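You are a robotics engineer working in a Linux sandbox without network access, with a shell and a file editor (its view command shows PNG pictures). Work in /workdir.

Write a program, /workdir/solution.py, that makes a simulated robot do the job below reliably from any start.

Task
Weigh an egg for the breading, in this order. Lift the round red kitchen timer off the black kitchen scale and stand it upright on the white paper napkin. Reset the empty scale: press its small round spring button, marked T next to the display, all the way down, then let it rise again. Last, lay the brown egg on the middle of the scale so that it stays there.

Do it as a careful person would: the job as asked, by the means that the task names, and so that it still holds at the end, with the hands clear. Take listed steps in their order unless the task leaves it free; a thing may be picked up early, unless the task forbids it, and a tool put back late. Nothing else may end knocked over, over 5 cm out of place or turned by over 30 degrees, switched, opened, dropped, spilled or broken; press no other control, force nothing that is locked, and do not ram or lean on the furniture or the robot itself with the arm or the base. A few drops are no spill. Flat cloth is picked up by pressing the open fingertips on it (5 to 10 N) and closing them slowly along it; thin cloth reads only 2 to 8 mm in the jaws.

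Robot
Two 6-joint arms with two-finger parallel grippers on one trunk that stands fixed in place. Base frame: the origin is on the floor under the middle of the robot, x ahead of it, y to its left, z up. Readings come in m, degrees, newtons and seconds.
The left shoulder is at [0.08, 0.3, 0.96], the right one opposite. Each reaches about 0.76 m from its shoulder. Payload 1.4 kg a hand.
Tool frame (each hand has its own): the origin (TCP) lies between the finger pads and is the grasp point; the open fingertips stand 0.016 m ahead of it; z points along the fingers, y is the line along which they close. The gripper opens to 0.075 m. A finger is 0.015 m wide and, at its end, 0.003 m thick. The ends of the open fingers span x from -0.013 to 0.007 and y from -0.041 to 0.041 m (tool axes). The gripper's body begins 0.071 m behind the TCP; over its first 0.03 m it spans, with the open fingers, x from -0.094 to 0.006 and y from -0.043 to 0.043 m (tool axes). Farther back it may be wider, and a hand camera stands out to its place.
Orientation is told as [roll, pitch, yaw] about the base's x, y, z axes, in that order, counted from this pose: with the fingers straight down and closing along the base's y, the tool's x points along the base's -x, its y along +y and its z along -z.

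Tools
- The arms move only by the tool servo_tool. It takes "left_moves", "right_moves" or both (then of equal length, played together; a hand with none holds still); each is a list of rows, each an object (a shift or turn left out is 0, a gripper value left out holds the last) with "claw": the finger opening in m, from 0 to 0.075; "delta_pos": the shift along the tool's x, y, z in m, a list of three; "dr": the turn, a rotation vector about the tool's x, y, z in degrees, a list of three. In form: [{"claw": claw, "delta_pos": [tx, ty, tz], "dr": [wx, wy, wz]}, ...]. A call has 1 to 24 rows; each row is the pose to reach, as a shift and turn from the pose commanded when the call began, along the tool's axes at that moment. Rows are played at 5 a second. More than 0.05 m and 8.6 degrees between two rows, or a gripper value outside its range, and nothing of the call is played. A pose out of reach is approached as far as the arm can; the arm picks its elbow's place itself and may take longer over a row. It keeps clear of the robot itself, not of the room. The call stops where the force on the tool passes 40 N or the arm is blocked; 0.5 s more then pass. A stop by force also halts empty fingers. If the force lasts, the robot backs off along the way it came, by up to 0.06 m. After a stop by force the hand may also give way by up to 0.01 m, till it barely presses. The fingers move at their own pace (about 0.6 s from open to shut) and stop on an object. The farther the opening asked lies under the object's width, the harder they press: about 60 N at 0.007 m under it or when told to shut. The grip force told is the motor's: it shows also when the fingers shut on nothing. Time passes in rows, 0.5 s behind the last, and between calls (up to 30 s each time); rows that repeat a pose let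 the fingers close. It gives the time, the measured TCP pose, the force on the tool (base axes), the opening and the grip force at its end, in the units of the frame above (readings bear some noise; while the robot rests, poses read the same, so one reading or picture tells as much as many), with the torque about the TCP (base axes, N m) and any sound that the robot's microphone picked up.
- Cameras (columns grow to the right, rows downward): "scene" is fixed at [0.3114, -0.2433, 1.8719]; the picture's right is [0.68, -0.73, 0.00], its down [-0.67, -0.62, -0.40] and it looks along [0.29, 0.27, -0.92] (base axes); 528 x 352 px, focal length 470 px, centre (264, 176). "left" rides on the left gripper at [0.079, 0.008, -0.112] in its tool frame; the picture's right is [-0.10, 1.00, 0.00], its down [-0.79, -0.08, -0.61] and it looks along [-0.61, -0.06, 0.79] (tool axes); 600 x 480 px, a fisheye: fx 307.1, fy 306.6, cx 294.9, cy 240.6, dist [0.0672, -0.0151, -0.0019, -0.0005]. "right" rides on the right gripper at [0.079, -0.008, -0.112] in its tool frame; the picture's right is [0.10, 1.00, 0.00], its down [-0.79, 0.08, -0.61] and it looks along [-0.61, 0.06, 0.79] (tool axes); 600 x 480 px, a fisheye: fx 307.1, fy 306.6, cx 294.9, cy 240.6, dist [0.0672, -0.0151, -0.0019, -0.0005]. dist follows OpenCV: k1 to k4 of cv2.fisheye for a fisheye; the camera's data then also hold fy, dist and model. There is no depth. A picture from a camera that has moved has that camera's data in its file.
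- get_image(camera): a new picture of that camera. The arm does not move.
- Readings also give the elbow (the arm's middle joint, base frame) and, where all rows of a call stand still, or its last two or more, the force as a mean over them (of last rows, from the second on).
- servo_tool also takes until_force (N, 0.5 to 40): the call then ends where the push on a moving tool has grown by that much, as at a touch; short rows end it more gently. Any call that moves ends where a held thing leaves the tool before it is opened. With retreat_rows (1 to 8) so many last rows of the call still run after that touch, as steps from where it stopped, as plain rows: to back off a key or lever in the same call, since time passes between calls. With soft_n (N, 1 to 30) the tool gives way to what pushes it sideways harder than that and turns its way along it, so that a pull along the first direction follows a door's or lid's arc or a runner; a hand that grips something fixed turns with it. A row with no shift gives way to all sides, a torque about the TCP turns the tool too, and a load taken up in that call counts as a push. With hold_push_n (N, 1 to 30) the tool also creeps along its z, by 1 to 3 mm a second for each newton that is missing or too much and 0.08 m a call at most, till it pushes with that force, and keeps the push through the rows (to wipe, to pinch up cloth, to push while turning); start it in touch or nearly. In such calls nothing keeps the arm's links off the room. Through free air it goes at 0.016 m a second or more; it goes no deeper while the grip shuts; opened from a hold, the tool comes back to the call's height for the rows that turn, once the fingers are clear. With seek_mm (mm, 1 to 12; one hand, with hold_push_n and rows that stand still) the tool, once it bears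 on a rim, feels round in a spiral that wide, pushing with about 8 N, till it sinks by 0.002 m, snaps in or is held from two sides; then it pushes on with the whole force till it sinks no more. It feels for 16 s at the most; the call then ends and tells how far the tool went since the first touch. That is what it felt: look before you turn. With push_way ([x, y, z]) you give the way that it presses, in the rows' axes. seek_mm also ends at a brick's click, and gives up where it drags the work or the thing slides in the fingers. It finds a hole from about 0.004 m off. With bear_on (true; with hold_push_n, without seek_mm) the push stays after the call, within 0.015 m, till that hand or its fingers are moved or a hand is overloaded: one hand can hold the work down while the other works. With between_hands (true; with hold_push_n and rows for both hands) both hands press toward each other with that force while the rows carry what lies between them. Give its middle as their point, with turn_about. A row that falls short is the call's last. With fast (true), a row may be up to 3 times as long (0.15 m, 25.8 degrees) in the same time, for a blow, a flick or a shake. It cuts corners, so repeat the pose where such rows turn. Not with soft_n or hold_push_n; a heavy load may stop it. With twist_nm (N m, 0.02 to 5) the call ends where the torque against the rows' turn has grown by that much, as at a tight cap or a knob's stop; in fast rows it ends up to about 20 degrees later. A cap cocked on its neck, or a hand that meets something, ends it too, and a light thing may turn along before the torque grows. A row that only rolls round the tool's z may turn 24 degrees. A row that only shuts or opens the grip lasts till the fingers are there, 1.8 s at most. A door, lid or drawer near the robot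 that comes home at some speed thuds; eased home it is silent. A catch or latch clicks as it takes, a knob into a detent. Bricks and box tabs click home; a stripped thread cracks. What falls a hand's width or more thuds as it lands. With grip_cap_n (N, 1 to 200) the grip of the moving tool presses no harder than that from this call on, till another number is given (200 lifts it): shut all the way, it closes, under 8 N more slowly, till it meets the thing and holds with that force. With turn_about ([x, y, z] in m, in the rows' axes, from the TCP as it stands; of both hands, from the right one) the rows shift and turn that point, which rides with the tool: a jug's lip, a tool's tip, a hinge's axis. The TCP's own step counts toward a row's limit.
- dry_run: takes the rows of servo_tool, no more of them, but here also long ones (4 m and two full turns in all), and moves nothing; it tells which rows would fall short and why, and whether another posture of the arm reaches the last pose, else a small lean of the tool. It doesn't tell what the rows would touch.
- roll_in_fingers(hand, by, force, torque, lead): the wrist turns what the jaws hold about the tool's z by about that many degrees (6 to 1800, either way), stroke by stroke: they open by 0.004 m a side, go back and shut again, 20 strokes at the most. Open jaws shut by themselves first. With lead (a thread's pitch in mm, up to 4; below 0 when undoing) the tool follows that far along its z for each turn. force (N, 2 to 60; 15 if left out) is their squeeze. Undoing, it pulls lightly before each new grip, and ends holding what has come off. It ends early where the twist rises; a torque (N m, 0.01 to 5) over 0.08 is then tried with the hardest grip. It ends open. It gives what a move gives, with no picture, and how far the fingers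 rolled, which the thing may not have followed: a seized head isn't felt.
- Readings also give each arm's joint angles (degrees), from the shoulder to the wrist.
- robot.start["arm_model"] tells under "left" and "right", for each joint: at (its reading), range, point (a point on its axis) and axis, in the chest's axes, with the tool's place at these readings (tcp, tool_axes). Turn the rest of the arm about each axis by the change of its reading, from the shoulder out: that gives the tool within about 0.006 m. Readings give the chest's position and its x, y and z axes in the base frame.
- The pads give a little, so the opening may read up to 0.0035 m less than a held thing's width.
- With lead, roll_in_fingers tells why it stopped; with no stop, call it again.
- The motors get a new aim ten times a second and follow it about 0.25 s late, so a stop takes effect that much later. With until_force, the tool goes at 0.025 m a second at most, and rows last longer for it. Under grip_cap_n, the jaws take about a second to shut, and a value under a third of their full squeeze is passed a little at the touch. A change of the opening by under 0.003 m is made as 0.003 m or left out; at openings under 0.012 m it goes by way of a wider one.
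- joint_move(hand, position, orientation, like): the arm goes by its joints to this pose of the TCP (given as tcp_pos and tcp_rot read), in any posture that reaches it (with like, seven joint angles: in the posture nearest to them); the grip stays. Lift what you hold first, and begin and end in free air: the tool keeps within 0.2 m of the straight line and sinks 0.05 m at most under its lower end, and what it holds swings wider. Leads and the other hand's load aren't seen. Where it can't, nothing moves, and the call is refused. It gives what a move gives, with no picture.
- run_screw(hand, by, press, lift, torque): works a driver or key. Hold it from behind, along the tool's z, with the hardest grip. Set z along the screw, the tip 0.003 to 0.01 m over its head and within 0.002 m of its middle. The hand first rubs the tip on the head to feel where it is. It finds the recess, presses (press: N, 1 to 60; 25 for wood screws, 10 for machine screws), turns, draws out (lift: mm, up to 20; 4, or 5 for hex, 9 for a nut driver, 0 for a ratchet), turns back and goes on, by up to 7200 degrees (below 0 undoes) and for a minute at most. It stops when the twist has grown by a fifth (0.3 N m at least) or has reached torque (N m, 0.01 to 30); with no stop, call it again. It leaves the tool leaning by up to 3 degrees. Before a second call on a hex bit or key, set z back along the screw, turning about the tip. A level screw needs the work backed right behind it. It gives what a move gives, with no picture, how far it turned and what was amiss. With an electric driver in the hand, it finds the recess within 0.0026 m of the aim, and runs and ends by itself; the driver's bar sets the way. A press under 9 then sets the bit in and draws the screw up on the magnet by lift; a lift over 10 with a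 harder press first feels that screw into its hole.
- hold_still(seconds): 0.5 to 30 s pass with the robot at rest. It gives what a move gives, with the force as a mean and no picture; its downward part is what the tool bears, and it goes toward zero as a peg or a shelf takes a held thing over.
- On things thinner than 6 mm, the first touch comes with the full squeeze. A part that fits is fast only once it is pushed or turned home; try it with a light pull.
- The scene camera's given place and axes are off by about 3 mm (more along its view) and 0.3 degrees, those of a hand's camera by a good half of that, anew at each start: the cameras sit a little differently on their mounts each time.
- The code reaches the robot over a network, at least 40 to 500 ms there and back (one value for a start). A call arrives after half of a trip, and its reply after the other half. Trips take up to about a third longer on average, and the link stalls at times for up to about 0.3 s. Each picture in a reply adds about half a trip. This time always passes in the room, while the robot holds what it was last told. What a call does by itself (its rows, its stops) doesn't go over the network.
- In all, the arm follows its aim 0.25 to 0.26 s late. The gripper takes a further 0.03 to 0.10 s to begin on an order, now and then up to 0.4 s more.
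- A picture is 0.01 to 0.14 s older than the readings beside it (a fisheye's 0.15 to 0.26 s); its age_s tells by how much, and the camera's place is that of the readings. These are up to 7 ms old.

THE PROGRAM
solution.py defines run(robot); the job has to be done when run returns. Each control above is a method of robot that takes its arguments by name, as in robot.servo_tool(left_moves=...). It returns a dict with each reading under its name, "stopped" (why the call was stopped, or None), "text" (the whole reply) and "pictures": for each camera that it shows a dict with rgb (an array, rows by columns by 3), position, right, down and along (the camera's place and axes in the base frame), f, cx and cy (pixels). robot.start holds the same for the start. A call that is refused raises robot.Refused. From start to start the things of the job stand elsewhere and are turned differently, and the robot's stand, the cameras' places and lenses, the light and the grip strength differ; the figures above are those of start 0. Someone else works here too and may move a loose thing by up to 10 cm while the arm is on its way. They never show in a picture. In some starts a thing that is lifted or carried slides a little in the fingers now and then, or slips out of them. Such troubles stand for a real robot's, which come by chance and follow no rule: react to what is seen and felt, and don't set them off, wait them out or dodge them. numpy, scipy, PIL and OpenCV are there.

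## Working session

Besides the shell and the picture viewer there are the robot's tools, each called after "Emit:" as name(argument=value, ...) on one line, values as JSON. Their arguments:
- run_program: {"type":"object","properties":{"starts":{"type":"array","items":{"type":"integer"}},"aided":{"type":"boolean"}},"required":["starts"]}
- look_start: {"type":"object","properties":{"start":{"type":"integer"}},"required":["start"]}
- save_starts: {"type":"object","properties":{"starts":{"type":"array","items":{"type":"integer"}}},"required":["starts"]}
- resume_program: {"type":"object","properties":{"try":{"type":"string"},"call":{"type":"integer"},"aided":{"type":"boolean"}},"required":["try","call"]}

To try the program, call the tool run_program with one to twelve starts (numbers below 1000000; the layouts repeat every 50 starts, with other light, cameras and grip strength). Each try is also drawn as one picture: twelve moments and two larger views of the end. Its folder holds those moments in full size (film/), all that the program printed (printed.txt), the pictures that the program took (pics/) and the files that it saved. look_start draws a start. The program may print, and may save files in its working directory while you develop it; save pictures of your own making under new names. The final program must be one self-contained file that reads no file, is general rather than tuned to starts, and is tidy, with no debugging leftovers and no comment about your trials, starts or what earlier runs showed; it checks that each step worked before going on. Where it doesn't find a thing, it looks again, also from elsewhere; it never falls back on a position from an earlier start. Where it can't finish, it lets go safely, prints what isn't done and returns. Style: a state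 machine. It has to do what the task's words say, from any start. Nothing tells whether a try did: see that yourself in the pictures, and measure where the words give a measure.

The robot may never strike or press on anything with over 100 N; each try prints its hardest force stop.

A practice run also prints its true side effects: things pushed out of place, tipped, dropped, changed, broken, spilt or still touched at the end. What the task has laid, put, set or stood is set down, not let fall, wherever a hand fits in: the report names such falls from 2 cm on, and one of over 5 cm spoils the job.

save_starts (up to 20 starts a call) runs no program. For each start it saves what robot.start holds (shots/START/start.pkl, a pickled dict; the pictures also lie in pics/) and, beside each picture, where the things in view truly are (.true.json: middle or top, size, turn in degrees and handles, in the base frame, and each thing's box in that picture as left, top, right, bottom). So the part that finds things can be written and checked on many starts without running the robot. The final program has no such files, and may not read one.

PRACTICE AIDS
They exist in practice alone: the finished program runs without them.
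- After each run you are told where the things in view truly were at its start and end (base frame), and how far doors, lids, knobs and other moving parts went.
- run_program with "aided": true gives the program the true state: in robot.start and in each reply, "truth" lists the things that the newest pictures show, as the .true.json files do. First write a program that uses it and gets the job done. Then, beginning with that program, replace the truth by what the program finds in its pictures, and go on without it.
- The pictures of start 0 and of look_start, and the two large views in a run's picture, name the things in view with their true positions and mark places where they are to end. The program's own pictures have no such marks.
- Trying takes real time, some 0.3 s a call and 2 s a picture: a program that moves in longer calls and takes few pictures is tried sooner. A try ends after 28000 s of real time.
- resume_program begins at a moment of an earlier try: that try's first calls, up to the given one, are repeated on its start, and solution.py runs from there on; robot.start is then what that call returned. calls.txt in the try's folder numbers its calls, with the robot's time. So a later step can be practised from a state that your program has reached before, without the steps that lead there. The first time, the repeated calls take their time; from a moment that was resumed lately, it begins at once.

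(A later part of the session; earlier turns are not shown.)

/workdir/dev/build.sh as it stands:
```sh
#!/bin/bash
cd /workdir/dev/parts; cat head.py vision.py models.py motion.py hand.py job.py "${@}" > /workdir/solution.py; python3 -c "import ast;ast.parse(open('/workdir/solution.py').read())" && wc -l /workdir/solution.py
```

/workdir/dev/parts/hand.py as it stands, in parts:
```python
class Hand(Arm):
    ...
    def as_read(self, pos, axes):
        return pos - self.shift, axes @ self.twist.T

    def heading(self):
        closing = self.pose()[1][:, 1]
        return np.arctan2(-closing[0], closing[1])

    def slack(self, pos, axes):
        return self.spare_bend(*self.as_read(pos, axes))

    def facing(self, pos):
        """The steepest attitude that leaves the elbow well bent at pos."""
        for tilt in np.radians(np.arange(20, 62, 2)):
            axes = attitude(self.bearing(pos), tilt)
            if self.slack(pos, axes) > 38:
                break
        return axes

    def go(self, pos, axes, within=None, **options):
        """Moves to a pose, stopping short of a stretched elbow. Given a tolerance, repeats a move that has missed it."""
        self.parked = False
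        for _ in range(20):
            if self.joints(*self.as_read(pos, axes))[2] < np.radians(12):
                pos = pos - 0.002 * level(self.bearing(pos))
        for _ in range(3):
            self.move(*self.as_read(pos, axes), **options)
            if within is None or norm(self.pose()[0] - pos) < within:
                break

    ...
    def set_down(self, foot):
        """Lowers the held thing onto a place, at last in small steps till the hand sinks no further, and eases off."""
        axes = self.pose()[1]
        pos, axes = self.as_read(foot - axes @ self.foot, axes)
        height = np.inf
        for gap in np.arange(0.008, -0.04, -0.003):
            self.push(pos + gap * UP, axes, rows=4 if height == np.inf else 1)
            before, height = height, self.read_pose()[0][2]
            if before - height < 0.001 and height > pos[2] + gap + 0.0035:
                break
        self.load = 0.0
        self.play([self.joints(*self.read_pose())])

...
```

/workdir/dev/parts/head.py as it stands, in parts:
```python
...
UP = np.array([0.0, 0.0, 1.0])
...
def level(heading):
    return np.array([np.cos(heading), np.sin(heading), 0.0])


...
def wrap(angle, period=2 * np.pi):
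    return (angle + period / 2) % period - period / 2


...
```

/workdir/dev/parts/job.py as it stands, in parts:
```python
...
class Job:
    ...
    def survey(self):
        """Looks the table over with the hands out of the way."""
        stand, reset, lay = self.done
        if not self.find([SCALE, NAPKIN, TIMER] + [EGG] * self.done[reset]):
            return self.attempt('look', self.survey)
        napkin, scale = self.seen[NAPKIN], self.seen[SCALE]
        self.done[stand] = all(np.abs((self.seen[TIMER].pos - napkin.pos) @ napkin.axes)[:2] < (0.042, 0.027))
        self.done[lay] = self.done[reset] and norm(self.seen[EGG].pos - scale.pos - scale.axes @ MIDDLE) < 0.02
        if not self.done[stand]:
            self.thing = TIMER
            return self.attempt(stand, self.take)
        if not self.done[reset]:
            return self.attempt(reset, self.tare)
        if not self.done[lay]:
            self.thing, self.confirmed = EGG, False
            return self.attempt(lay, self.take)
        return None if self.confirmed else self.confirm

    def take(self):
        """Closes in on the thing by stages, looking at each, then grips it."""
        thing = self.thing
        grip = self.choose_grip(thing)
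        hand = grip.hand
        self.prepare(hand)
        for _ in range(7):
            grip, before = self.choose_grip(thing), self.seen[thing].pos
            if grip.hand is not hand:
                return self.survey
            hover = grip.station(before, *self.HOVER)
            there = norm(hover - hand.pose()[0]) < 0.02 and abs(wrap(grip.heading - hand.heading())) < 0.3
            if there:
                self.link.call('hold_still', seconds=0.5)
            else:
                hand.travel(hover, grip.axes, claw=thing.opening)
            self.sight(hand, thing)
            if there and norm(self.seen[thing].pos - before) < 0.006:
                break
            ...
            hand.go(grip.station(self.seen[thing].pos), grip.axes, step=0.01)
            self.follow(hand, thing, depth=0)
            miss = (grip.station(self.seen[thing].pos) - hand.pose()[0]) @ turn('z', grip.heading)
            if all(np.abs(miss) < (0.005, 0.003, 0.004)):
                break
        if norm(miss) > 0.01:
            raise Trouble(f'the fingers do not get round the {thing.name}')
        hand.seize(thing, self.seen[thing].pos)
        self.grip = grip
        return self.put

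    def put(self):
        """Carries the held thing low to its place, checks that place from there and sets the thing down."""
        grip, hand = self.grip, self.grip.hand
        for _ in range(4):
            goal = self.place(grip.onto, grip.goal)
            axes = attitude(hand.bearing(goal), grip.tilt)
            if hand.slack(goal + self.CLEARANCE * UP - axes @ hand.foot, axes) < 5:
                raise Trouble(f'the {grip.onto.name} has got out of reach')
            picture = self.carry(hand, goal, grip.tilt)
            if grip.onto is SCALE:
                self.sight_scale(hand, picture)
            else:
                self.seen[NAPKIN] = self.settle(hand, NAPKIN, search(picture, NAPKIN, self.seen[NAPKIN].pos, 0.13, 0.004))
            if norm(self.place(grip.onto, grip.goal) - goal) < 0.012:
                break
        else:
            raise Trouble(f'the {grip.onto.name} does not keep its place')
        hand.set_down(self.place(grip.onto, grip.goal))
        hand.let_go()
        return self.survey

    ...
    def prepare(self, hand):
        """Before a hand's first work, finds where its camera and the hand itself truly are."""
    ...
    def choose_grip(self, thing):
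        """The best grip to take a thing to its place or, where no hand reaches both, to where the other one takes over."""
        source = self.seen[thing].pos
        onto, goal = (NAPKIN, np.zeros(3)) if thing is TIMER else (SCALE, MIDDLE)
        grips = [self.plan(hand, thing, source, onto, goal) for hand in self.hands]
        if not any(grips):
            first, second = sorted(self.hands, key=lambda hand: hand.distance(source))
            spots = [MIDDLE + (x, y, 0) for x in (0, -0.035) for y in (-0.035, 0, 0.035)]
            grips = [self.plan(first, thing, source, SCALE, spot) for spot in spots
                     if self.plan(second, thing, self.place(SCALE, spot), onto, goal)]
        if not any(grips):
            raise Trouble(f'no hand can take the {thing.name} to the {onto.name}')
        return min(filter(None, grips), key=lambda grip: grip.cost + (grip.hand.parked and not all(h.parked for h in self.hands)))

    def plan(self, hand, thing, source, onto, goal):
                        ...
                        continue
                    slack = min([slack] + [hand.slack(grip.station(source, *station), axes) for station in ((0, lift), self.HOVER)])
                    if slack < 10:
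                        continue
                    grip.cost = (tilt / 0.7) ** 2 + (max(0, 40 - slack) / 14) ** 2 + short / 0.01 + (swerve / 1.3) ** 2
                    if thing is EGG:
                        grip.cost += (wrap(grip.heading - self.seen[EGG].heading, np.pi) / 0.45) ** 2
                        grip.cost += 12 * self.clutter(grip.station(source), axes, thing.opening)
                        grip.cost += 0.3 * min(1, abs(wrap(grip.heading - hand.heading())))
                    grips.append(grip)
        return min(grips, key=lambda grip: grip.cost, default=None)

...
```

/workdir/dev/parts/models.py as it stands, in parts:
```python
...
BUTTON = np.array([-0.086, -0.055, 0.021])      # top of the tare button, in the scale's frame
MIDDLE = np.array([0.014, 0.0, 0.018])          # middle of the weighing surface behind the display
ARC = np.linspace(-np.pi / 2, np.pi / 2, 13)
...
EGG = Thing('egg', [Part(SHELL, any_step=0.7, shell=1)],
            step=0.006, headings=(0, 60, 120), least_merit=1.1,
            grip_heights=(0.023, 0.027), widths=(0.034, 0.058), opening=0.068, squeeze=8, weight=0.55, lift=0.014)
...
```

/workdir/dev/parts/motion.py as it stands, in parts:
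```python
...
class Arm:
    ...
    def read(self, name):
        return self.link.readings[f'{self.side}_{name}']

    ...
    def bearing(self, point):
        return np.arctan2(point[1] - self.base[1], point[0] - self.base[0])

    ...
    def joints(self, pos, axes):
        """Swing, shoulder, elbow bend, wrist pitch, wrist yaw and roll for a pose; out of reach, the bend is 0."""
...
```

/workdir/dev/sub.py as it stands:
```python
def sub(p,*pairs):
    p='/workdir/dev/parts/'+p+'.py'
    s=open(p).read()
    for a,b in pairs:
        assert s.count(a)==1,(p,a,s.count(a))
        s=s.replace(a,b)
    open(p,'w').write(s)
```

```bash
cd /workdir; python3 dev/sumr.py 011; awk '/STATE take/{n++} n>=2' runs/011_start2/trace.txt | cut -c1-200 | grep -v push | head -42; echo; awk '/STATE take/{n++} n>=2' runs/011_start12/trace.txt | cut -c1-200 | head -32
```

```text
011_start2 minbend36 maxerr9 r:tilt54/hd22/w0.0606 l:tilt56/hd24/w0.0406 l:tilt56/hd22/w0.0413 l:tilt56/hd12/w0.0417 l:tilt56/hd12/w0.0413 l:tilt56/hd12/w0.0415 l:tilt54/hd11/w0.0413 
      PRINT put: the scale has got out of reach
      PRINT put: the scale has got out of reach
      PRINT put: the scale has got out of reach
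      PRINT put: the scale has got out of reach
      PRINT put: the scale has got out of reach
      PRINT Not done: lay the egg on the scale
011_start3 minbend34 maxerr5 r:tilt42/hd31/w0.0601 l:tilt40/hd40/w0.0423 
011_start6 minbend27 maxerr4 r:tilt52/hd29/w0.0608 l:tilt52/hd-73/w0.0428 
011_start9 minbend32 maxerr6 l:tilt46/hd-22/w0.0611 l:tilt28/hd23/w0.0418 
011_start12 minbend34 maxerr5 r:tilt50/hd29/w0.0607 l:tilt48/hd-63/w0.0451 
      PRINT take: the egg does not keep its place
011_start18 minbend28 maxerr5 l:tilt48/hd-23/w0.0605 r:tilt52/hd68/w0.0428 Tmoved#8:70@155>75
STATE take 83.0
    grip left cost2.1 hd13 tilt54 h0.023 goal[-21.0, 35.0, 18.0] scale
  #48 t89.3 go left [0.446, 0.354, 1.03] err[-0.8, 0.0, -1.5] bend47 tilt14 hd9 op0.075 
    mount [-0.2, 1.5, 1.2] [0.445, 0.3528, 1.0296] hd-171 like0.00 sup[69, 69] n[39, 39]
  #50 t93.6 go left [0.555, 0.0, 1.035] err[0.0, 2.0, 2.2] bend42 tilt50 hd-31 op0.075 
    locate True shift[-1.6, 7.6, -8.0] twist[0.4, 2.2, -1.7] [0.6474, -0.0598, 0.9119] hd-1 like0.92 sup[100, 98] n[125, 42]
    grip left cost7.7 hd13 tilt56 h0.024 goal[5.4, 5.1, 18.0] scale
  #52 t97.2 go left [0.436, 0.232, 1.03] err[-0.6, -1.5, 0.7] bend104 tilt56 hd12 op0.0679 
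  #53 t99.0 go left [0.467, 0.226, 0.994] err[-2.0, 0.7, -3.4] bend105 tilt56 hd12 op0.0679 
    search egg [0.5334, 0.2476, 0.897] hd24 like0.63 sup[100] n[40] egg@[0.525, 0.24, 0.921] y-162.0 t0
    grip left cost7.0 hd24 tilt56 h0.024 goal[5.4, 5.1, 18.0] scale
    search egg [0.5355, 0.248, 0.8992] hd29 like0.62 sup[100] n[40] egg@[0.525, 0.24, 0.921] y-162.0 t0
  #57 t103.8 go left [0.494, 0.23, 0.936] err[0.9, -0.7, -0.4] bend104 tilt56 hd24 op0.0679 
    follow [0.5377, 0.2479, 0.9004] hd29 like0.48 sup[72] n[46] egg@[0.525, 0.24, 0.921] y-162.0 t0
  #59 t106.5 go left [0.538, 0.248, 0.924] err[0.8, 1.6, 1.3] bend97 tilt56 hd24 op0.0679 
    follow [0.5251, 0.2468, 0.903] hd29 like0.42 sup[74] n[68] egg@[0.525, 0.24, 0.921] y-162.0 t0
  #61 t108.2 go left [0.525, 0.247, 0.924] err[-0.8, 1.5, -0.7] bend101 tilt56 hd24 op0.0679 
    follow [0.5285, 0.2447, 0.9009] hd27 like0.43 sup[64] n[59] egg@[0.525, 0.24, 0.921] y-162.0 t0
  #63 t109.7 go left [0.529, 0.245, 0.924] err[1.1, -0.6, 2.8] bend98 tilt56 hd24 op0.0679 
    follow [0.5255, 0.2441, 0.8992] hd29 like0.52 sup[71] n[63] egg@[0.525, 0.24, 0.921] y-162.0 t0
    seize 0.0406 [24.9, 2.0, 12.1] egg@[0.521, 0.237, 0.92] y-162.0 t13
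STATE put 113.8
PRINT put: the scale has got out of reach
STATE recover 113.8
  #74 t124.8 go left [0.491, 0.225, 0.953] err[0.0, 0.1, -0.8] bend103 tilt57 hd24 op0.0747 
STATE survey 124.8
  #75 t126.8 go left [0.448, 0.233, 1.03] err[-0.6, 0.5, -0.1] bend97 tilt57 hd24 op0.0747 
  #76 t130.2 go left [0.244, 0.484, 1.05] err[-0.1, -2.8, 2.8] bend78 tilt15 hd45 op0.0747 
    search scale [0.6409, -0.0517, 0.9] hd0 like0.83 sup[100, 100] n[63, 24] scale@[0.64, -0.05, 0.909] y-90.0 t0
    search napkin [0.621, -0.2722, 0.9] hd123 like0.68 sup[100] n[51] napkin@[0.618, -0.272, 0.901] yNone tNone
    search timer [0.6192, -0.2724, 0.9] hd0 like1.00 sup[100, 0, 100, 79] n[24, 12, 12, 24] timer@[0.618, -0.271, 0.918] y-110.0 t0
    search egg [0.524, 0.2292, 0.9] hd18 like0.76 sup[100] n[24] egg@[0.523, 0.231, 0.919] y-164.0 t25
STATE take 130.2
    grip left cost7.8 hd21 tilt56 h0.024 goal[5.4, 5.1, 18.0] scale
    grip left cost7.8 hd21 tilt56 h0.024 goal[5.4, 5.1, 18.0] scale
  #78 t136.2 go left [0.435, 0.215, 1.03] err[-1.7, -0.5, -4.9] bend98 tilt55 hd21 op0.0676 
  #79 t138.0 go left [0.468, 0.207, 0.994] err[0.3, 0.3, 3.3] bend97 tilt56 hd21 op0.0676 
    search egg [0.521, 0.2343, 0.8995] hd19 like0.60 sup[100] n[42] egg@[0.523, 0.231, 0.919] y-164.0 t25
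    grip left cost7.6 hd22 tilt56 h0.024 goal[5.4, 5.1, 18.0] scale
    search egg [0.5213, 0.2346, 0.8998] hd22 like0.59 sup[100] n[42] egg@[0.523, 0.231, 0.919] y-164.0 t25
  #83 t142.9 go left [0.48, 0.218, 0.936] err[-0.8, 0.2, 0.9] bend107 tilt56 hd22 op0.0676 
    follow [0.5274, 0.2374, 0.8986] hd19 like0.55 sup[75] n[44] egg@[0.523, 0.231, 0.919] y-164.0 t25

STATE take 79.1
    grip left cost2.6 hd55 tilt48 h0.023 goal[14.0, 0.0, 18.0] scale
  #46 t84.5 go left [0.446, 0.354, 1.03] err[0.6, -1.3, 0.2] bend47 tilt14 hd8 op0.0751 
    mount [-0.5, 0.6, -0.1] [0.4465, 0.3524, 1.03] hd-172 like0.00 sup[69, 56] n[39, 39]
  #48 t88.3 go left [0.502, 0.054, 1.035] err[1.8, 0.4, 3.5] bend42 tilt37 hd-29 op0.0751 
    locate True shift[-1.6, 11.4, -5.9] twist[-1.2, 2.3, 3.7] [0.5947, -0.0116, 0.9111] hd3 like0.95 sup[100, 100] n[134, 40]
    grip left cost2.8 hd55 tilt48 h0.023 goal[14.0, 0.0, 18.0] scale
  #50 t93.8 go left [0.402, 0.216, 1.03] err[-1.7, 0.4, -1.5] bend73 tilt48 hd54 op0.0681 
  #51 t94.9 go left [0.403, 0.216, 0.993] err[0.7, -1.1, -1.6] bend81 tilt48 hd55 op0.0681 
    search egg [0.4318, 0.2612, 0.893] hd80 like0.62 sup[74] n[43] egg@[0.439, 0.26, 0.921] y-94.0 t0
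    grip left cost3.1 hd54 tilt48 h0.023 goal[14.0, 0.0, 18.0] scale
    search egg [0.4427, 0.2762, 0.8922] hd-76 like0.66 sup[100] n[41] egg@[0.439, 0.26, 0.921] y-94.0 t0
    grip left cost2.6 hd-64 tilt46 h0.023 goal[14.0, 0.0, 18.0] scale
  #55 t98.8 go left [0.402, 0.216, 1.03] err[-0.2, -0.3, 0.5] bend75 tilt48 hd55 op0.0681 
  #57 t105.5 go left [0.412, 0.33, 1.03] err[0.6, 1.1, -1.5] bend73 tilt45 hd-64 op0.0681 
  #58 t106.8 go left [0.416, 0.33, 0.993] err[-0.6, -2.1, 0.1] bend82 tilt46 hd-64 op0.0681 
    search egg [0.4414, 0.2708, 0.905] hd75 like0.81 sup[95] n[42] egg@[0.439, 0.26, 0.921] y-94.0 t0
    grip left cost2.9 hd56 tilt46 h0.023 goal[14.0, 0.0, 18.0] scale
  #61 t114.3 go left [0.408, 0.221, 0.993] err[-1.1, -0.4, -0.1] bend81 tilt46 hd56 op0.0681 
    search egg [0.4416, 0.2729, 0.8968] hd100 like0.63 sup[100] n[42] egg@[0.439, 0.26, 0.921] y-94.0 t0
    grip left cost2.7 hd-64 tilt46 h0.023 goal[14.0, 0.0, 18.0] scale
  #64 t121.8 go left [0.415, 0.327, 0.993] err[-1.4, 0.1, -0.1] bend81 tilt46 hd-64 op0.0681 
    search egg [0.4419, 0.2746, 0.9049] hd76 like0.83 sup[95] n[43] egg@[0.439, 0.26, 0.921] y-94.0 t0
    grip left cost3.0 hd56 tilt46 h0.023 goal[14.0, 0.0, 18.0] scale
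  #67 t129.5 go left [0.409, 0.225, 0.993] err[-1.2, 0.5, 0.1] bend80 tilt46 hd56 op0.0681 
    search egg [0.4411, 0.2722, 0.8959] hd100 like0.65 sup[100] n[43] egg@[0.439, 0.26, 0.921] y-94.0 t0
    grip left cost2.7 hd-64 tilt46 h0.023 goal[14.0, 0.0, 18.0] scale
  #70 t137.1 go left [0.415, 0.326, 0.993] err[-1.0, 0.7, -0.3] bend81 tilt46 hd-64 op0.0681 
    search egg [0.4426, 0.2731, 0.9035] hd75 like0.80 sup[90] n[42] egg@[0.439, 0.26, 0.921] y-94.0 t0
PRINT take: the egg does not keep its place
STATE recover 137.1
STATE survey 137.1
```

```bash
cd /workdir; python3 - <<'EOF'
exec(open('dev/sub.py').read())
sub('job',
('''        thing = self.thing
        grip = self.choose_grip(thing)
        hand = grip.hand
        self.prepare(hand)
        for _ in range(7):
            grip, before = self.choose_grip(thing), self.seen[thing].pos
            if grip.hand is not hand:
''','''        thing = self.thing
        hand = self.choose_grip(thing).hand
        self.prepare(hand)
        self.grip = None
        for _ in range(7):
            self.grip = grip = self.choose_grip(thing)
            before = self.seen[thing].pos
            if grip.hand is not hand:
'''),
('''        self.grip = grip
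        return self.put''','''        return self.put'''),
('''        stand, reset, lay = self.done
''','''        stand, reset, lay = self.done
        self.grip = None
'''),
("self.seen[EGG].pos - scale.pos - scale.axes @ MIDDLE) < 0.02","self.seen[EGG].pos - scale.pos - scale.axes @ MIDDLE) < 0.016"),
('''            if hand.slack(goal + self.CLEARANCE * UP - axes @ hand.foot, axes) < 5:
''','''            if not hand.slack(goal - 0.025 * level(hand.bearing(goal)) - axes @ hand.foot, axes):
'''),
("key=lambda grip: grip.cost + (grip.hand.parked and not all(h.parked for h in self.hands)))","key=lambda grip: grip.cost)"),
('''                        grip.cost += 0.3 * min(1, abs(wrap(grip.heading - hand.heading())))
''','''                    if self.grip is not None:
                        grip.cost += 1.5 * (hand is not self.grip.hand or abs(wrap(grip.heading - self.grip.heading)) > 0.6)
'''))
sub('job',('''        self.prepare(hand)
        self.grip = None
''','''        self.prepare(hand)
'''),("        hand = self.choose_grip(thing).hand\n","        self.grip = self.choose_grip(thing)\n        hand = self.grip.hand\n"))
sub('models',("MIDDLE = np.array([0.014,","MIDDLE = np.array([0.016,"))
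sub('hand',('''        for _ in range(20):
            if self.joints(*self.as_read(pos, axes))[2] < np.radians(12):
                pos = pos - 0.002 * level(self.bearing(pos))
''','''        pos = self.reachable(pos, axes)
'''),
('''    def facing(self''','''    def reachable(self, pos, axes):
        """A place, drawn toward the shoulder as far as it takes to keep the elbow from stretching."""
        for _ in range(20):
            if self.joints(*self.as_read(pos, axes))[2] < np.radians(12):
                pos = pos - 0.002 * level(self.bearing(pos))
        return pos

    def facing(self'''),
("Moves to a pose, stopping short of a stretched elbow. Given a tolerance, repeats a move that has missed it.","Moves to a pose and, given a tolerance, repeats the move where it has ended outside of that."),
("self.as_read(foot - axes @ self.foot, axes)\n        height","self.as_read(self.reachable(foot - axes @ self.foot, axes), axes)\n        height"))
EOF
dev/build.sh debug.py
```

```text
1042 /workdir/solution.py
```

Emit:
run_program(starts=[2,52,4,5,7,8,10,11,13,14,15,16], aided=true)

```text
start 2: the program ran to its end; ended at 274 s after 150 calls; force stops 0; side effects: none; picture: runs/012_start2/film.png
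truly, at the start (base frame, m): kitchen timer middle [0.66, -0.05, 0.935], turned -90.0 degrees; paper napkin middle [0.618, -0.272, 0.901], its own corners [[0.529, -0.24, 0.9], [0.61, -0.366, 0.9], [0.61, -0.366, 0.901], [0.529, -0.24, 0.901]], 54% lying open; kitchen scale tare button middle [0.554, -0.105, 0.919], slid to -0.0 (shut 0.0, open 0.002); egg middle [0.525, 0.24, 0.921], turned -162.0 degrees; kitchen scale pan top [0.658, -0.05, 0.918], turned -90.0 degrees; kitchen scale middle [0.64, -0.05, 0.909], turned -90.0 degrees; dial middle [0.66, -0.05, 0.966], turned to 0.0 degrees (shut 0.0, open 355.0)
truly, at the end (base frame, m): kitchen timer middle [0.614, -0.271, 0.918], turned -109.0 degrees; paper napkin middle [0.618, -0.272, 0.901], its own corners [[0.529, -0.24, 0.9], [0.61, -0.366, 0.9], [0.61, -0.366, 0.901], [0.529, -0.24, 0.901]], 54% lying open; kitchen scale tare button middle [0.554, -0.105, 0.919], slid to -0.0 (shut 0.0, open 0.002); egg middle [0.62, -0.016, 0.939], turned 144.0 degrees; kitchen scale pan top [0.658, -0.05, 0.918], turned -90.0 degrees; dial middle [0.614, -0.271, 0.949], turned to 0.0 degrees (shut 0.0, open 355.0)
truly, parts that move: kitchen scale tare button slides from 0 (shut) to 2 (open) mm: -0 at the start, -0 to 2 on the way, -0 at the end; dial turns from 0 (shut) to 355 (open) degrees: 0 at the start, 0 to 0 on the way, 0 at the end
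take: the right hand does not see the egg where it was
take: the right hand does not see the egg where it was
take: the right hand does not see the egg where it was
take: the right hand does not see the egg where it was
take: the right hand does not see the egg where it was
Not done: lay the egg on the scale
su take pu su tare su take pu su take re su take re su take re su take re su take re su gi

start 52: the program ran to its end; ended at 248 s after 150 calls; force stops 0; side effects: none; picture: runs/012_start52/film.png
truly, at the start (base frame, m): kitchen timer middle [0.66, -0.05, 0.935], turned -90.0 degrees; paper napkin middle [0.618, -0.272, 0.901], its own corners [[0.529, -0.24, 0.9], [0.61, -0.366, 0.9], [0.61, -0.366, 0.901], [0.529, -0.24, 0.901]], 54% lying open; kitchen scale tare button middle [0.554, -0.105, 0.919], slid to -0.0 (shut 0.0, open 0.002); egg middle [0.525, 0.24, 0.921], turned -162.0 degrees; kitchen scale pan top [0.658, -0.05, 0.918], turned -90.0 degrees; kitchen scale middle [0.64, -0.05, 0.909], turned -90.0 degrees; dial middle [0.66, -0.05, 0.966], turned to 0.0 degrees (shut 0.0, open 355.0)
truly, at the end (base frame, m): kitchen timer middle [0.616, -0.272, 0.918], turned -110.0 degrees; paper napkin middle [0.618, -0.272, 0.901], its own corners [[0.529, -0.24, 0.9], [0.61, -0.366, 0.9], [0.61, -0.366, 0.901], [0.529, -0.24, 0.901]], 54% lying open; kitchen scale tare button middle [0.554, -0.105, 0.919], slid to -0.0 (shut 0.0, open 0.002); egg middle [0.613, -0.018, 0.937], turned 141.0 degrees; kitchen scale pan top [0.658, -0.05, 0.918], turned -90.0 degrees; dial middle [0.616, -0.272, 0.949], turned to 0.0 degrees (shut 0.0, open 355.0)
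truly, parts that move: kitchen scale tare button slides from 0 (shut) to 2 (open) mm: -0 at the start, -0 to 2 on the way, -0 at the end; dial turns from 0 (shut) to 355 (open) degrees: 0 at the start, 0 to 0 on the way, 0 at the end
take: the right hand does not see the egg where it was
take: the right hand does not see the egg where it was
take: the right hand does not see the egg where it was
take: the right hand does not see the egg where it was
take: the right hand does not see the egg where it was
Not done: lay the egg on the scale
su take pu su tare su take pu su take re su take re su take re su take re su take re su gi

start 4: the program ran to its end; ended at 123 s after 80 calls; force stops 0; side effects: none; picture: runs/012_start4/film.png
truly, at the start (base frame, m): kitchen timer middle [0.56, 0.05, 0.935], turned -90.0 degrees; paper napkin middle [0.518, -0.172, 0.901], its own corners [[0.429, -0.14, 0.9], [0.51, -0.266, 0.9], [0.51, -0.266, 0.901], [0.429, -0.14, 0.901]], 54% lying open; kitchen scale tare button middle [0.454, -0.005, 0.919], slid to -0.0 (shut 0.0, open 0.002); egg middle [0.43, 0.337, 0.921], turned 176.0 degrees; kitchen scale pan top [0.558, 0.05, 0.918], turned -90.0 degrees; dial middle [0.56, 0.05, 0.966], turned to 0.0 degrees (shut 0.0, open 355.0); kitchen scale middle [0.54, 0.05, 0.909], turned -90.0 degrees; small ramekin middle [0.645, 0.525, 0.923], turned -90.0 degrees; rectangular dish middle [0.722, 0.303, 0.934], turned -90.0 degrees; tongs middle [0.639, -0.562, 0.915], turned -92.0 degrees; fork middle [0.69, 0.445, 0.911], turned -4.0 degrees
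truly, at the end (base frame, m): kitchen timer middle [0.512, -0.165, 0.918], turned -112.0 degrees; paper napkin middle [0.518, -0.172, 0.901], its own corners [[0.429, -0.14, 0.9], [0.51, -0.266, 0.9], [0.51, -0.266, 0.901], [0.429, -0.14, 0.901]], 54% lying open; kitchen scale tare button middle [0.454, -0.005, 0.919], slid to -0.0 (shut 0.0, open 0.002); egg middle [0.555, 0.057, 0.938], turned 150.0 degrees; kitchen scale pan top [0.558, 0.05, 0.918], turned -90.0 degrees; tongs middle [0.639, -0.562, 0.915], turned -92.0 degrees; dial middle [0.512, -0.165, 0.949], turned to 0.0 degrees (shut 0.0, open 355.0); small ramekin middle [0.645, 0.525, 0.923], turned -90.0 degrees
truly, parts that move: kitchen scale tare button slides from 0 (shut) to 2 (open) mm: -0 at the start, -0 to 2 on the way, -0 at the end; dial turns from 0 (shut) to 355 (open) degrees: 0 at the start, 0 to 0 on the way, 0 at the end
The job is done.
su take pu su tare su take pu su co su

start 5: the program ran to its end; ended at 136 s after 83 calls; force stops 0; side effects: none; picture: runs/012_start5/film.png
truly, at the start (base frame, m): kitchen timer middle [0.56, 0.05, 0.935], turned -90.0 degrees; paper napkin middle [0.518, -0.172, 0.901], its own corners [[0.429, -0.14, 0.9], [0.51, -0.266, 0.9], [0.51, -0.266, 0.901], [0.429, -0.14, 0.901]], 54% lying open; kitchen scale tare button middle [0.454, -0.005, 0.919], slid to -0.0 (shut 0.0, open 0.002); egg middle [0.499, 0.35, 0.921], turned -33.0 degrees; kitchen scale pan top [0.558, 0.05, 0.918], turned -90.0 degrees; dial middle [0.56, 0.05, 0.966], turned to 0.0 degrees (shut 0.0, open 355.0); kitchen scale middle [0.54, 0.05, 0.909], turned -90.0 degrees; small ramekin middle [0.645, 0.525, 0.923], turned -90.0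 degrees; rectangular dish middle [0.722, 0.303, 0.934], turned -90.0 degrees; tongs middle [0.639, -0.562, 0.915], turned -92.0 degrees; fork middle [0.69, 0.445, 0.911], turned -4.0 degrees
truly, at the end (base frame, m): kitchen timer middle [0.517, -0.173, 0.918], turned -109.0 degrees; paper napkin middle [0.518, -0.172, 0.901], its own corners [[0.429, -0.14, 0.9], [0.51, -0.266, 0.9], [0.51, -0.266, 0.901], [0.429, -0.14, 0.901]], 54% lying open; kitchen scale tare button middle [0.454, -0.005, 0.919], slid to -0.0 (shut 0.0, open 0.002); egg middle [0.564, 0.039, 0.938], turned -29.0 degrees; kitchen scale pan top [0.558, 0.05, 0.918], turned -90.0 degrees; dial middle [0.517, -0.173, 0.949], turned to 0.0 degrees (shut 0.0, open 355.0); tongs middle [0.639, -0.562, 0.915], turned -92.0 degrees; small ramekin middle [0.645, 0.525, 0.923], turned -90.0 degrees
truly, parts that move: kitchen scale tare button slides from 0 (shut) to 2 (open) mm: -0 at the start, -0 to 2 on the way, -0 at the end; dial turns from 0 (shut) to 355 (open) degrees: 0 at the start, 0 to 0 on the way, 0 at the end
The job is done.
su take pu su tare su take pu su co su

start 7: the program ran to its end; ended at 122 s after 84 calls; force stops 0; side effects: none; picture: runs/012_start7/film.png
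truly, at the start (base frame, m): kitchen timer middle [0.61, 0.05, 0.935], turned -90.0 degrees; paper napkin middle [0.568, -0.172, 0.901], its own corners [[0.479, -0.14, 0.9], [0.56, -0.266, 0.9], [0.56, -0.266, 0.901], [0.479, -0.14, 0.901]], 54% lying open; kitchen scale tare button middle [0.504, -0.005, 0.919], slid to -0.0 (shut 0.0, open 0.002); egg middle [0.604, 0.202, 0.921], turned -32.0 degrees; kitchen scale pan top [0.608, 0.05, 0.918], turned -90.0 degrees; kitchen scale middle [0.59, 0.05, 0.909], turned -90.0 degrees; dial middle [0.61, 0.05, 0.966], turned to 0.0 degrees (shut 0.0, open 355.0); teaspoon middle [0.725, -0.38, 0.907], turned -2.0 degrees
truly, at the end (base frame, m): kitchen timer middle [0.565, -0.174, 0.918], turned -100.0 degrees; paper napkin middle [0.568, -0.172, 0.901], its own corners [[0.479, -0.14, 0.9], [0.56, -0.266, 0.9], [0.56, -0.266, 0.901], [0.479, -0.14, 0.901]], 54% lying open; kitchen scale tare button middle [0.504, -0.005, 0.919], slid to -0.0 (shut 0.0, open 0.002); egg middle [0.613, 0.052, 0.937], turned -17.0 degrees; kitchen scale pan top [0.608, 0.05, 0.918], turned -90.0 degrees
truly, parts that move: kitchen scale tare button slides from 0 (shut) to 2 (open) mm: -0 at the start, -0 to 2 on the way, -0 at the end; dial turns from 0 (shut) to 355 (open) degrees: 0 at the start, 0 to 2 on the way, 1 at the end
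The job is done.
su take pu su tare su take pu su co su

start 8: the program ran to its end; ended at 135 s after 85 calls; force stops 0; side effects: none; picture: runs/012_start8/film.png
truly, at the start (base frame, m): kitchen timer middle [0.61, 0.05, 0.935], turned -90.0 degrees; paper napkin middle [0.568, -0.172, 0.901], its own corners [[0.479, -0.14, 0.9], [0.56, -0.266, 0.9], [0.56, -0.266, 0.901], [0.479, -0.14, 0.901]], 54% lying open; kitchen scale tare button middle [0.504, -0.005, 0.919], slid to -0.0 (shut 0.0, open 0.002); egg middle [0.621, 0.35, 0.921], turned -138.0 degrees; kitchen scale pan top [0.608, 0.05, 0.918], turned -90.0 degrees; kitchen scale middle [0.59, 0.05, 0.909], turned -90.0 degrees; dial middle [0.61, 0.05, 0.966], turned to 0.0 degrees (shut 0.0, open 355.0); small ramekin middle [0.695, 0.525, 0.923], turned -90.0 degrees
truly, at the end (base frame, m): kitchen timer middle [0.567, -0.173, 0.918], turned -110.0 degrees; paper napkin middle [0.568, -0.172, 0.901], its own corners [[0.479, -0.14, 0.9], [0.56, -0.266, 0.9], [0.56, -0.266, 0.901], [0.479, -0.14, 0.901]], 54% lying open; kitchen scale tare button middle [0.504, -0.005, 0.919], slid to -0.0 (shut 0.0, open 0.002); egg middle [0.6, 0.043, 0.937], turned 161.0 degrees; kitchen scale pan top [0.608, 0.05, 0.918], turned -90.0 degrees
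truly, parts that move: kitchen scale tare button slides from 0 (shut) to 2 (open) mm: -0 at the start, -0 to 2 on the way, -0 at the end; dial turns from 0 (shut) to 355 (open) degrees: 0 at the start, 0 to 0 on the way, 0 at the end
The job is done.
su take pu su tare su take pu su co su

start 10: the program ran to its end; ended at 146 s after 85 calls; force stops 0; side effects: none; picture: runs/012_start10/film.png
truly, at the start (base frame, m): kitchen timer middle [0.61, 0.0, 0.935], turned -90.0 degrees; paper napkin middle [0.568, -0.222, 0.901], its own corners [[0.479, -0.19, 0.9], [0.56, -0.316, 0.9], [0.56, -0.316, 0.901], [0.479, -0.19, 0.901]], 54% lying open; kitchen scale tare button middle [0.504, -0.055, 0.919], slid to -0.0 (shut 0.0, open 0.002); egg middle [0.504, 0.295, 0.921], turned 48.0 degrees; kitchen scale pan top [0.608, 0.0, 0.918], turned -90.0 degrees; kitchen scale middle [0.59, 0.0, 0.909], turned -90.0 degrees; small ramekin middle [0.695, 0.475, 0.923], turned -90.0 degrees; dial middle [0.61, 0.0, 0.966], turned to 0.0 degrees (shut 0.0, open 355.0)
truly, at the end (base frame, m): kitchen timer middle [0.564, -0.225, 0.918], turned -116.0 degrees; paper napkin middle [0.568, -0.222, 0.901], its own corners [[0.479, -0.19, 0.9], [0.56, -0.316, 0.9], [0.56, -0.316, 0.901], [0.479, -0.19, 0.901]], 54% lying open; kitchen scale tare button middle [0.504, -0.055, 0.919], slid to -0.0 (shut 0.0, open 0.002); egg middle [0.611, -0.004, 0.938], turned -23.0 degrees; kitchen scale pan top [0.608, 0.0, 0.918], turned -90.0 degrees; dial middle [0.564, -0.225, 0.949], turned to 0.2 degrees (shut 0.0, open 355.0)
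truly, parts that move: kitchen scale tare button slides from 0 (shut) to 2 (open) mm: -0 at the start, -0 to 2 on the way, -0 at the end; dial turns from 0 (shut) to 355 (open) degrees: 0 at the start, 0 to 0.2 on the way, 0.2 at the end
The job is done.
su take pu su tare su take pu su co su

start 11: the program ran to its end; ended at 136 s after 78 calls; force stops 0; side effects: none; picture: runs/012_start11/film.png
truly, at the start (base frame, m): kitchen timer middle [0.56, 0.05, 0.935], turned -90.0 degrees; paper napkin middle [0.518, -0.172, 0.901], its own corners [[0.429, -0.14, 0.9], [0.51, -0.266, 0.9], [0.51, -0.266, 0.901], [0.429, -0.14, 0.901]], 54% lying open; kitchen scale tare button middle [0.454, -0.005, 0.919], slid to -0.0 (shut 0.0, open 0.002); egg middle [0.459, 0.243, 0.921], turned 82.0 degrees; kitchen scale pan top [0.558, 0.05, 0.918], turned -90.0 degrees; dial middle [0.56, 0.05, 0.966], turned to 0.0 degrees (shut 0.0, open 355.0); kitchen scale middle [0.54, 0.05, 0.909], turned -90.0 degrees; small ramekin middle [0.645, 0.525, 0.923], turned -90.0 degrees; rectangular dish middle [0.722, 0.303, 0.934], turned -90.0 degrees; tongs middle [0.639, -0.562, 0.915], turned -92.0 degrees; fork middle [0.69, 0.445, 0.911], turned -4.0 degrees
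truly, at the end (base frame, m): kitchen timer middle [0.512, -0.173, 0.918], turned -106.0 degrees; paper napkin middle [0.518, -0.172, 0.901], its own corners [[0.429, -0.14, 0.9], [0.51, -0.266, 0.9], [0.51, -0.266, 0.901], [0.429, -0.14, 0.901]], 54% lying open; kitchen scale tare button middle [0.454, -0.005, 0.919], slid to -0.0 (shut 0.0, open 0.002); egg middle [0.568, 0.053, 0.937], turned 0.0 degrees; kitchen scale pan top [0.558, 0.05, 0.918], turned -90.0 degrees; dial middle [0.512, -0.173, 0.949], turned to 0.0 degrees (shut 0.0, open 355.0); small ramekin middle [0.645, 0.525, 0.923], turned -90.0 degrees; tongs middle [0.639, -0.562, 0.915], turned -92.0 degrees
truly, parts that move: kitchen scale tare button slides from 0 (shut) to 2 (open) mm: -0 at the start, -0 to 2 on the way, -0 at the end; dial turns from 0 (shut) to 355 (open) degrees: 0 at the start, 0 to 0 on the way, 0 at the end
The job is done.
su take pu su tare su take pu su co su

start 13: the program ran to its end; ended at 144 s after 75 calls; force stops 0; side effects: none; picture: runs/012_start13/film.png
truly, at the start (base frame, m): kitchen timer middle [0.56, 0.1, 0.935], turned -90.0 degrees; paper napkin middle [0.518, -0.122, 0.901], its own corners [[0.429, -0.09, 0.9], [0.51, -0.216, 0.9], [0.51, -0.216, 0.901], [0.429, -0.09, 0.901]], 54% lying open; kitchen scale tare button middle [0.454, 0.045, 0.919], slid to -0.0 (shut 0.0, open 0.002); egg middle [0.496, 0.35, 0.921], turned 138.0 degrees; kitchen scale pan top [0.558, 0.1, 0.918], turned -90.0 degrees; dial middle [0.56, 0.1, 0.966], turned to 0.0 degrees (shut 0.0, open 355.0); kitchen scale middle [0.54, 0.1, 0.909], turned -90.0 degrees; tongs middle [0.639, -0.512, 0.915], turned -92.0 degrees; rectangular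 dish middle [0.722, 0.353, 0.934], turned -90.0 degrees
truly, at the end (base frame, m): kitchen timer middle [0.519, -0.121, 0.918], turned -110.0 degrees; paper napkin middle [0.518, -0.122, 0.901], its own corners [[0.429, -0.09, 0.9], [0.51, -0.216, 0.9], [0.51, -0.216, 0.901], [0.429, -0.09, 0.901]], 54% lying open; kitchen scale tare button middle [0.454, 0.045, 0.919], slid to -0.0 (shut 0.0, open 0.002); egg middle [0.555, 0.099, 0.938], turned 148.0 degrees; kitchen scale pan top [0.558, 0.1, 0.918], turned -90.0 degrees; tongs middle [0.639, -0.512, 0.915], turned -92.0 degrees
truly, parts that move: kitchen scale tare button slides from 0 (shut) to 2 (open) mm: -0 at the start, -0 to 2 on the way, -0 at the end; dial turns from 0 (shut) to 355 (open) degrees: 0 at the start, 0 to 0 on the way, 0 at the end
The job is done.
su take pu su tare su take pu su co su

start 14: the program ran to its end; ended at 125 s after 86 calls; force stops 0; side effects: none; picture: runs/012_start14/film.png
truly, at the start (base frame, m): kitchen timer middle [0.61, 0.0, 0.935], turned -90.0 degrees; paper napkin middle [0.568, -0.222, 0.901], its own corners [[0.479, -0.19, 0.9], [0.56, -0.316, 0.9], [0.56, -0.316, 0.901], [0.479, -0.19, 0.901]], 54% lying open; kitchen scale tare button middle [0.504, -0.055, 0.919], slid to -0.0 (shut 0.0, open 0.002); egg middle [0.617, 0.232, 0.921], turned 0.0 degrees; kitchen scale pan top [0.608, 0.0, 0.918], turned -90.0 degrees; kitchen scale middle [0.59, 0.0, 0.909], turned -90.0 degrees; small ramekin middle [0.695, 0.475, 0.923], turned -90.0 degrees; dial middle [0.61, 0.0, 0.966], turned to 0.0 degrees (shut 0.0, open 355.0)
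truly, at the end (base frame, m): kitchen timer middle [0.564, -0.222, 0.918], turned -111.0 degrees; paper napkin middle [0.568, -0.222, 0.901], its own corners [[0.479, -0.19, 0.9], [0.56, -0.316, 0.9], [0.56, -0.316, 0.901], [0.479, -0.19, 0.901]], 54% lying open; kitchen scale tare button middle [0.504, -0.055, 0.919], slid to -0.0 (shut 0.0, open 0.002); egg middle [0.62, -0.002, 0.937], turned -36.0 degrees; kitchen scale pan top [0.608, 0.0, 0.918], turned -90.0 degrees; dial middle [0.564, -0.222, 0.949], turned to 0.0 degrees (shut 0.0, open 355.0)
truly, parts that move: kitchen scale tare button slides from 0 (shut) to 2 (open) mm: -0 at the start, -0 to 2 on the way, -0 at the end; dial turns from 0 (shut) to 355 (open) degrees: 0 at the start, 0 to 0 on the way, 0 at the end
The job is done.
su take pu su tare su take pu su co su

start 15: the program ran to its end; ended at 120 s after 81 calls; force stops 0; side effects: none; picture: runs/012_start15/film.png
truly, at the start (base frame, m): kitchen timer middle [0.56, 0.05, 0.935], turned -90.0 degrees; paper napkin middle [0.518, -0.172, 0.901], its own corners [[0.429, -0.14, 0.9], [0.51, -0.266, 0.9], [0.51, -0.266, 0.901], [0.429, -0.14, 0.901]], 54% lying open; kitchen scale tare button middle [0.454, -0.005, 0.919], slid to -0.0 (shut 0.0, open 0.002); egg middle [0.58, 0.315, 0.921], turned -119.0 degrees; kitchen scale pan top [0.558, 0.05, 0.918], turned -90.0 degrees; dial middle [0.56, 0.05, 0.966], turned to 0.0 degrees (shut 0.0, open 355.0); kitchen scale middle [0.54, 0.05, 0.909], turned -90.0 degrees; small ramekin middle [0.645, 0.525, 0.923], turned -90.0 degrees; rectangular dish middle [0.722, 0.303, 0.934], turned -90.0 degrees; tongs middle [0.639, -0.562, 0.915], turned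 -92.0 degrees; fork middle [0.69, 0.445, 0.911], turned -4.0 degrees
truly, at the end (base frame, m): kitchen timer middle [0.518, -0.172, 0.918], turned -109.0 degrees; paper napkin middle [0.518, -0.172, 0.901], its own corners [[0.429, -0.14, 0.9], [0.51, -0.266, 0.9], [0.51, -0.266, 0.901], [0.429, -0.14, 0.901]], 54% lying open; kitchen scale tare button middle [0.454, -0.005, 0.919], slid to -0.0 (shut 0.0, open 0.002); egg middle [0.549, 0.041, 0.937], turned 160.0 degrees; kitchen scale pan top [0.558, 0.05, 0.918], turned -90.0 degrees; dial middle [0.518, -0.172, 0.949], turned to 0.0 degrees (shut 0.0, open 355.0); small ramekin middle [0.645, 0.525, 0.923], turned -90.0 degrees; tongs middle [0.639, -0.562, 0.915], turned -92.0 degrees
truly, parts that move: kitchen scale tare button slides from 0 (shut) to 2 (open) mm: -0 at the start, -0 to 2 on the way, -0 at the end; dial turns from 0 (shut) to 355 (open) degrees: 0 at the start, 0 to 0 on the way, 0 at the end
The job is done.
su take pu su tare su take pu su co su

start 16: the program ran to its end; ended at 116 s after 75 calls; force stops 0; side effects: none; picture: runs/012_start16/film.png
truly, at the start (base frame, m): kitchen timer middle [0.56, 0.05, 0.935], turned -90.0 degrees; paper napkin middle [0.518, -0.172, 0.901], its own corners [[0.429, -0.14, 0.9], [0.51, -0.266, 0.9], [0.51, -0.266, 0.901], [0.429, -0.14, 0.901]], 54% lying open; kitchen scale tare button middle [0.454, -0.005, 0.919], slid to -0.0 (shut 0.0, open 0.002); egg middle [0.497, 0.192, 0.921], turned 62.0 degrees; kitchen scale pan top [0.558, 0.05, 0.918], turned -90.0 degrees; small ramekin middle [0.645, 0.525, 0.923], turned -90.0 degrees; kitchen scale middle [0.54, 0.05, 0.909], turned -90.0 degrees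; dial middle [0.56, 0.05, 0.966], turned to 0.0 degrees (shut 0.0, open 355.0); tongs middle [0.639, -0.562, 0.915], turned -92.0 degrees; fork middle [0.69, 0.445, 0.911], turned -4.0 degrees; rectangular dish middle [0.722, 0.303, 0.934], turned -90.0 degrees
truly, at the end (base frame, m): kitchen timer middle [0.517, -0.173, 0.918], turned -111.0 degrees; paper napkin middle [0.518, -0.172, 0.901], its own corners [[0.429, -0.14, 0.9], [0.51, -0.266, 0.9], [0.51, -0.266, 0.901], [0.429, -0.14, 0.901]], 54% lying open; kitchen scale tare button middle [0.454, -0.005, 0.919], slid to -0.0 (shut 0.0, open 0.002); egg middle [0.565, 0.044, 0.938], turned -17.0 degrees; kitchen scale pan top [0.558, 0.05, 0.918], turned -90.0 degrees; dial middle [0.517, -0.173, 0.949], turned to 0.0 degrees (shut 0.0, open 355.0); small ramekin middle [0.645, 0.525, 0.923], turned -90.0 degrees; tongs middle [0.639, -0.562, 0.915], turned -92.0 degrees
truly, parts that move: kitchen scale tare button slides from 0 (shut) to 2 (open) mm: -0 at the start, -0 to 2 on the way, -0 at the end; dial turns from 0 (shut) to 355 (open) degrees: 0 at the start, 0 to 0 on the way, 0 at the end
The job is done.
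su take pu su tare su take pu su co su
```

```bash
cd /workdir; python3 dev/sumr.py 012 | grep -v "does not see"; awk '/STATE take/{n++} n>=3' runs/012_start2/trace.txt | cut -c1-200 | grep -v push | head -16; for s in 7 10 11; do echo; grep -E "load|seize" runs/012_start$s/trace.txt | cut -c1-210 | head -3; done; ls runs/012_start2/pics | grep png | tr '\n' ' '
```

```text
012_start2 minbend36 maxerr7 r:tilt54/hd22/w0.0604 l:tilt54/hd24/w0.042 
      PRINT Not done: lay the egg on the scale
012_start4 minbend34 maxerr4 r:tilt46/hd36/w0.0603 l:tilt34/hd-2/w0.0417 
012_start5 minbend34 maxerr3 r:tilt48/hd35/w0.0605 l:tilt34/hd-30/w0.0417 
012_start7 minbend29 maxerr5 r:tilt58/hd32/w0.0602 l:tilt46/hd-40/w0.0416 
012_start8 minbend30 maxerr7 r:tilt42/hd35/w0.0606 l:tilt44/hd36/w0.0416 Tmoved#11:62@159>74 Tmoved#12:13@74>76
012_start10 minbend38 maxerr4 r:tilt40/hd35/w0.0612 l:tilt52/hd39/w0.0414 Tmoved#10:88@155>95
012_start11 minbend35 maxerr6 r:tilt46/hd35/w0.0612 l:tilt34/hd52/w0.0456 
012_start13 minbend30 maxerr4 l:tilt46/hd-22/w0.0611 l:tilt28/hd-32/w0.0422 
012_start14 minbend34 maxerr5 r:tilt52/hd29/w0.0605 l:tilt52/hd4/w0.0423 
012_start15 minbend34 maxerr5 r:tilt48/hd34/w0.0601 l:tilt40/hd53/w0.0411 
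012_start16 minbend36 maxerr5 r:tilt46/hd35/w0.0607 l:tilt36/hd46/w0.042 
012_start52 minbend31 maxerr7 r:tilt54/hd23/w0.0611 l:tilt54/hd24/w0.0416 
      PRINT Not done: lay the egg on the scale
STATE take 143.0
    grip right cost12.4 hd-3 tilt56 h0.024 goal[16.0, 0.0, 18.0] scale
    grip right cost12.4 hd-3 tilt56 h0.024 goal[16.0, 0.0, 18.0] scale
  #85 t150.8 go right [0.546, -0.023, 1.03] err[0.9, 0.3, 2.1] bend54 tilt56 hd-3 op0.0678 
  #86 t152.0 go right [0.562, -0.014, 1.012] err[-0.2, 0.4, 1.7] bend52 tilt56 hd-3 op0.0678 
    locate True shift[3.3, -7.7, -15.8] twist[1.8, 3.3, -1.2] [0.6315, -0.0497, 0.9029] hd-0 like0.55 sup[86, 100] n[98, 67]
    search egg [0.6305, -0.0194, 0.9149] hd128 like0.38 sup[82] n[45] egg@[0.62, -0.016, 0.939] y144.0 t0
    grip right cost14.7 hd-4 tilt56 h0.024 goal[16.0, 0.0, 18.0] scale
    locate True shift[3.6, -7.3, -15.9] twist[1.8, 3.3, -1.4] [0.6405, -0.0517, 0.9031] hd0 like0.54 sup[87, 100] n[97, 67]
    search egg [0.6308, -0.0191, 0.9146] hd-52 like0.39 sup[82] n[45] egg@[0.62, -0.016, 0.939] y144.0 t0
  #90 t157.0 go right [0.586, -0.016, 0.954] err[-0.2, 0.8, -2.4] bend58 tilt56 hd-4 op0.0678 
    follow [0.6316, -0.0194, 0.9202] hd-49 like0.30 sup[80] n[49] egg@[0.62, -0.016, 0.939] y144.0 t0
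  #92 t159.7 go right [0.632, -0.019, 0.942] err[1.0, 1.1, 3.5] bend42 tilt56 hd-4 op0.0678 
    follow [0.6283, -0.0201, 0.9189] hd-48 like0.17 sup[72] n[68] egg@[0.62, -0.016, 0.939] y144.0 t0
PRINT take: the right hand does not see the egg where it was
STATE recover 159.7

    seize 0.0602 [26.0, -0.5, 14.3] timer@[0.61, 0.05, 0.935] y-90.0 t0
    load [27.4, 0.3, 12.4] [0.6137, 0.0507, 0.9327] [0.6163, 0.0506, 0.9086] hd32 like-0.24 sup[44, 0, 0, 34] n[39, 30, 30, 90] timer@[0.61, 0.051, 0.95] y-90.0 t1
    load [48.0, 1.8, 31.8] [0.5741, -0.1688, 0.9046] [0.574, -0.1688, 0.9046] hd15 like0.65 sup[81, 93, 93, 27] n[41, 29, 29, 92] timer@[0.571, -0.17, 0.924] y-100.0 t2

    seize 0.0612 [15.4, 0.6, 18.5] timer@[0.527, 0.028, 0.935] y-91.0 t0
    load [14.8, 1.2, 18.5] [0.5297, 0.03, 0.936] [0.5315, 0.0326, 0.8984] hd35 like-0.05 sup[25, 47, 0, 42] n[51, 30, 30, 87] timer@[0.529, 0.028, 0.953] y-92.0 t1
    load [15.2, 1.5, 18.4] [0.5698, -0.2232, 0.9308] [0.569, -0.2231, 0.9135] hd9 like-0.21 sup[49, 0, 0, 4] n[46, 26, 28, 77] timer@[0.562, -0.22, 0.949] y-116.0 t1

    seize 0.0612 [17.9, -1.1, 16.1] timer@[0.56, 0.05, 0.935] y-90.0 t0
    load [18.2, -0.5, 15.9] [0.5676, 0.0535, 0.9368] [0.5676, 0.0522, 0.9078] hd35 like-0.07 sup[39, 0, 3, 34] n[46, 30, 31, 86] timer@[0.561, 0.049, 0.953] y-90.0 t0
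    load [22.4, -0.3, 13.7] [0.5183, -0.1658, 0.9315] [0.5212, -0.1648, 0.9135] hd17 like-0.01 sup[50, 0, 0, 20] n[44, 25, 28, 79] timer@[0.505, -0.168, 0.949] y-106.0 t2
000_left.png 000_right.png 000_scene.png 007_scene.png 010_right.png 012_right.png 015_right.png 017_right.png 020_right.png 022_right.png 026_right.png 028_right.png 043_scene.png 047_right.png 049_right.png 057_scene.png 060_left.png 062_left.png 066_left.png 068_left.png 071_left.png 073_left.png 075_left.png 078_left.png 081_left.png 084_left.png 086_left.png 088_left.png 104_scene.png 108_right.png 110_right.png 112_right.png 114_right.png 120_scene.png 123_right.png 126_right.png 128_right.png 130_right.png 135_scene.png 138_right.png 141_right.png 143_right.png 145_right.png 150_scene.png 153_right.png 155_right.png 158_right.png 160_right.png 164_scene.png 167_right.png 169_right.png 173_right.png 175_right.png 179_scene.png 
```

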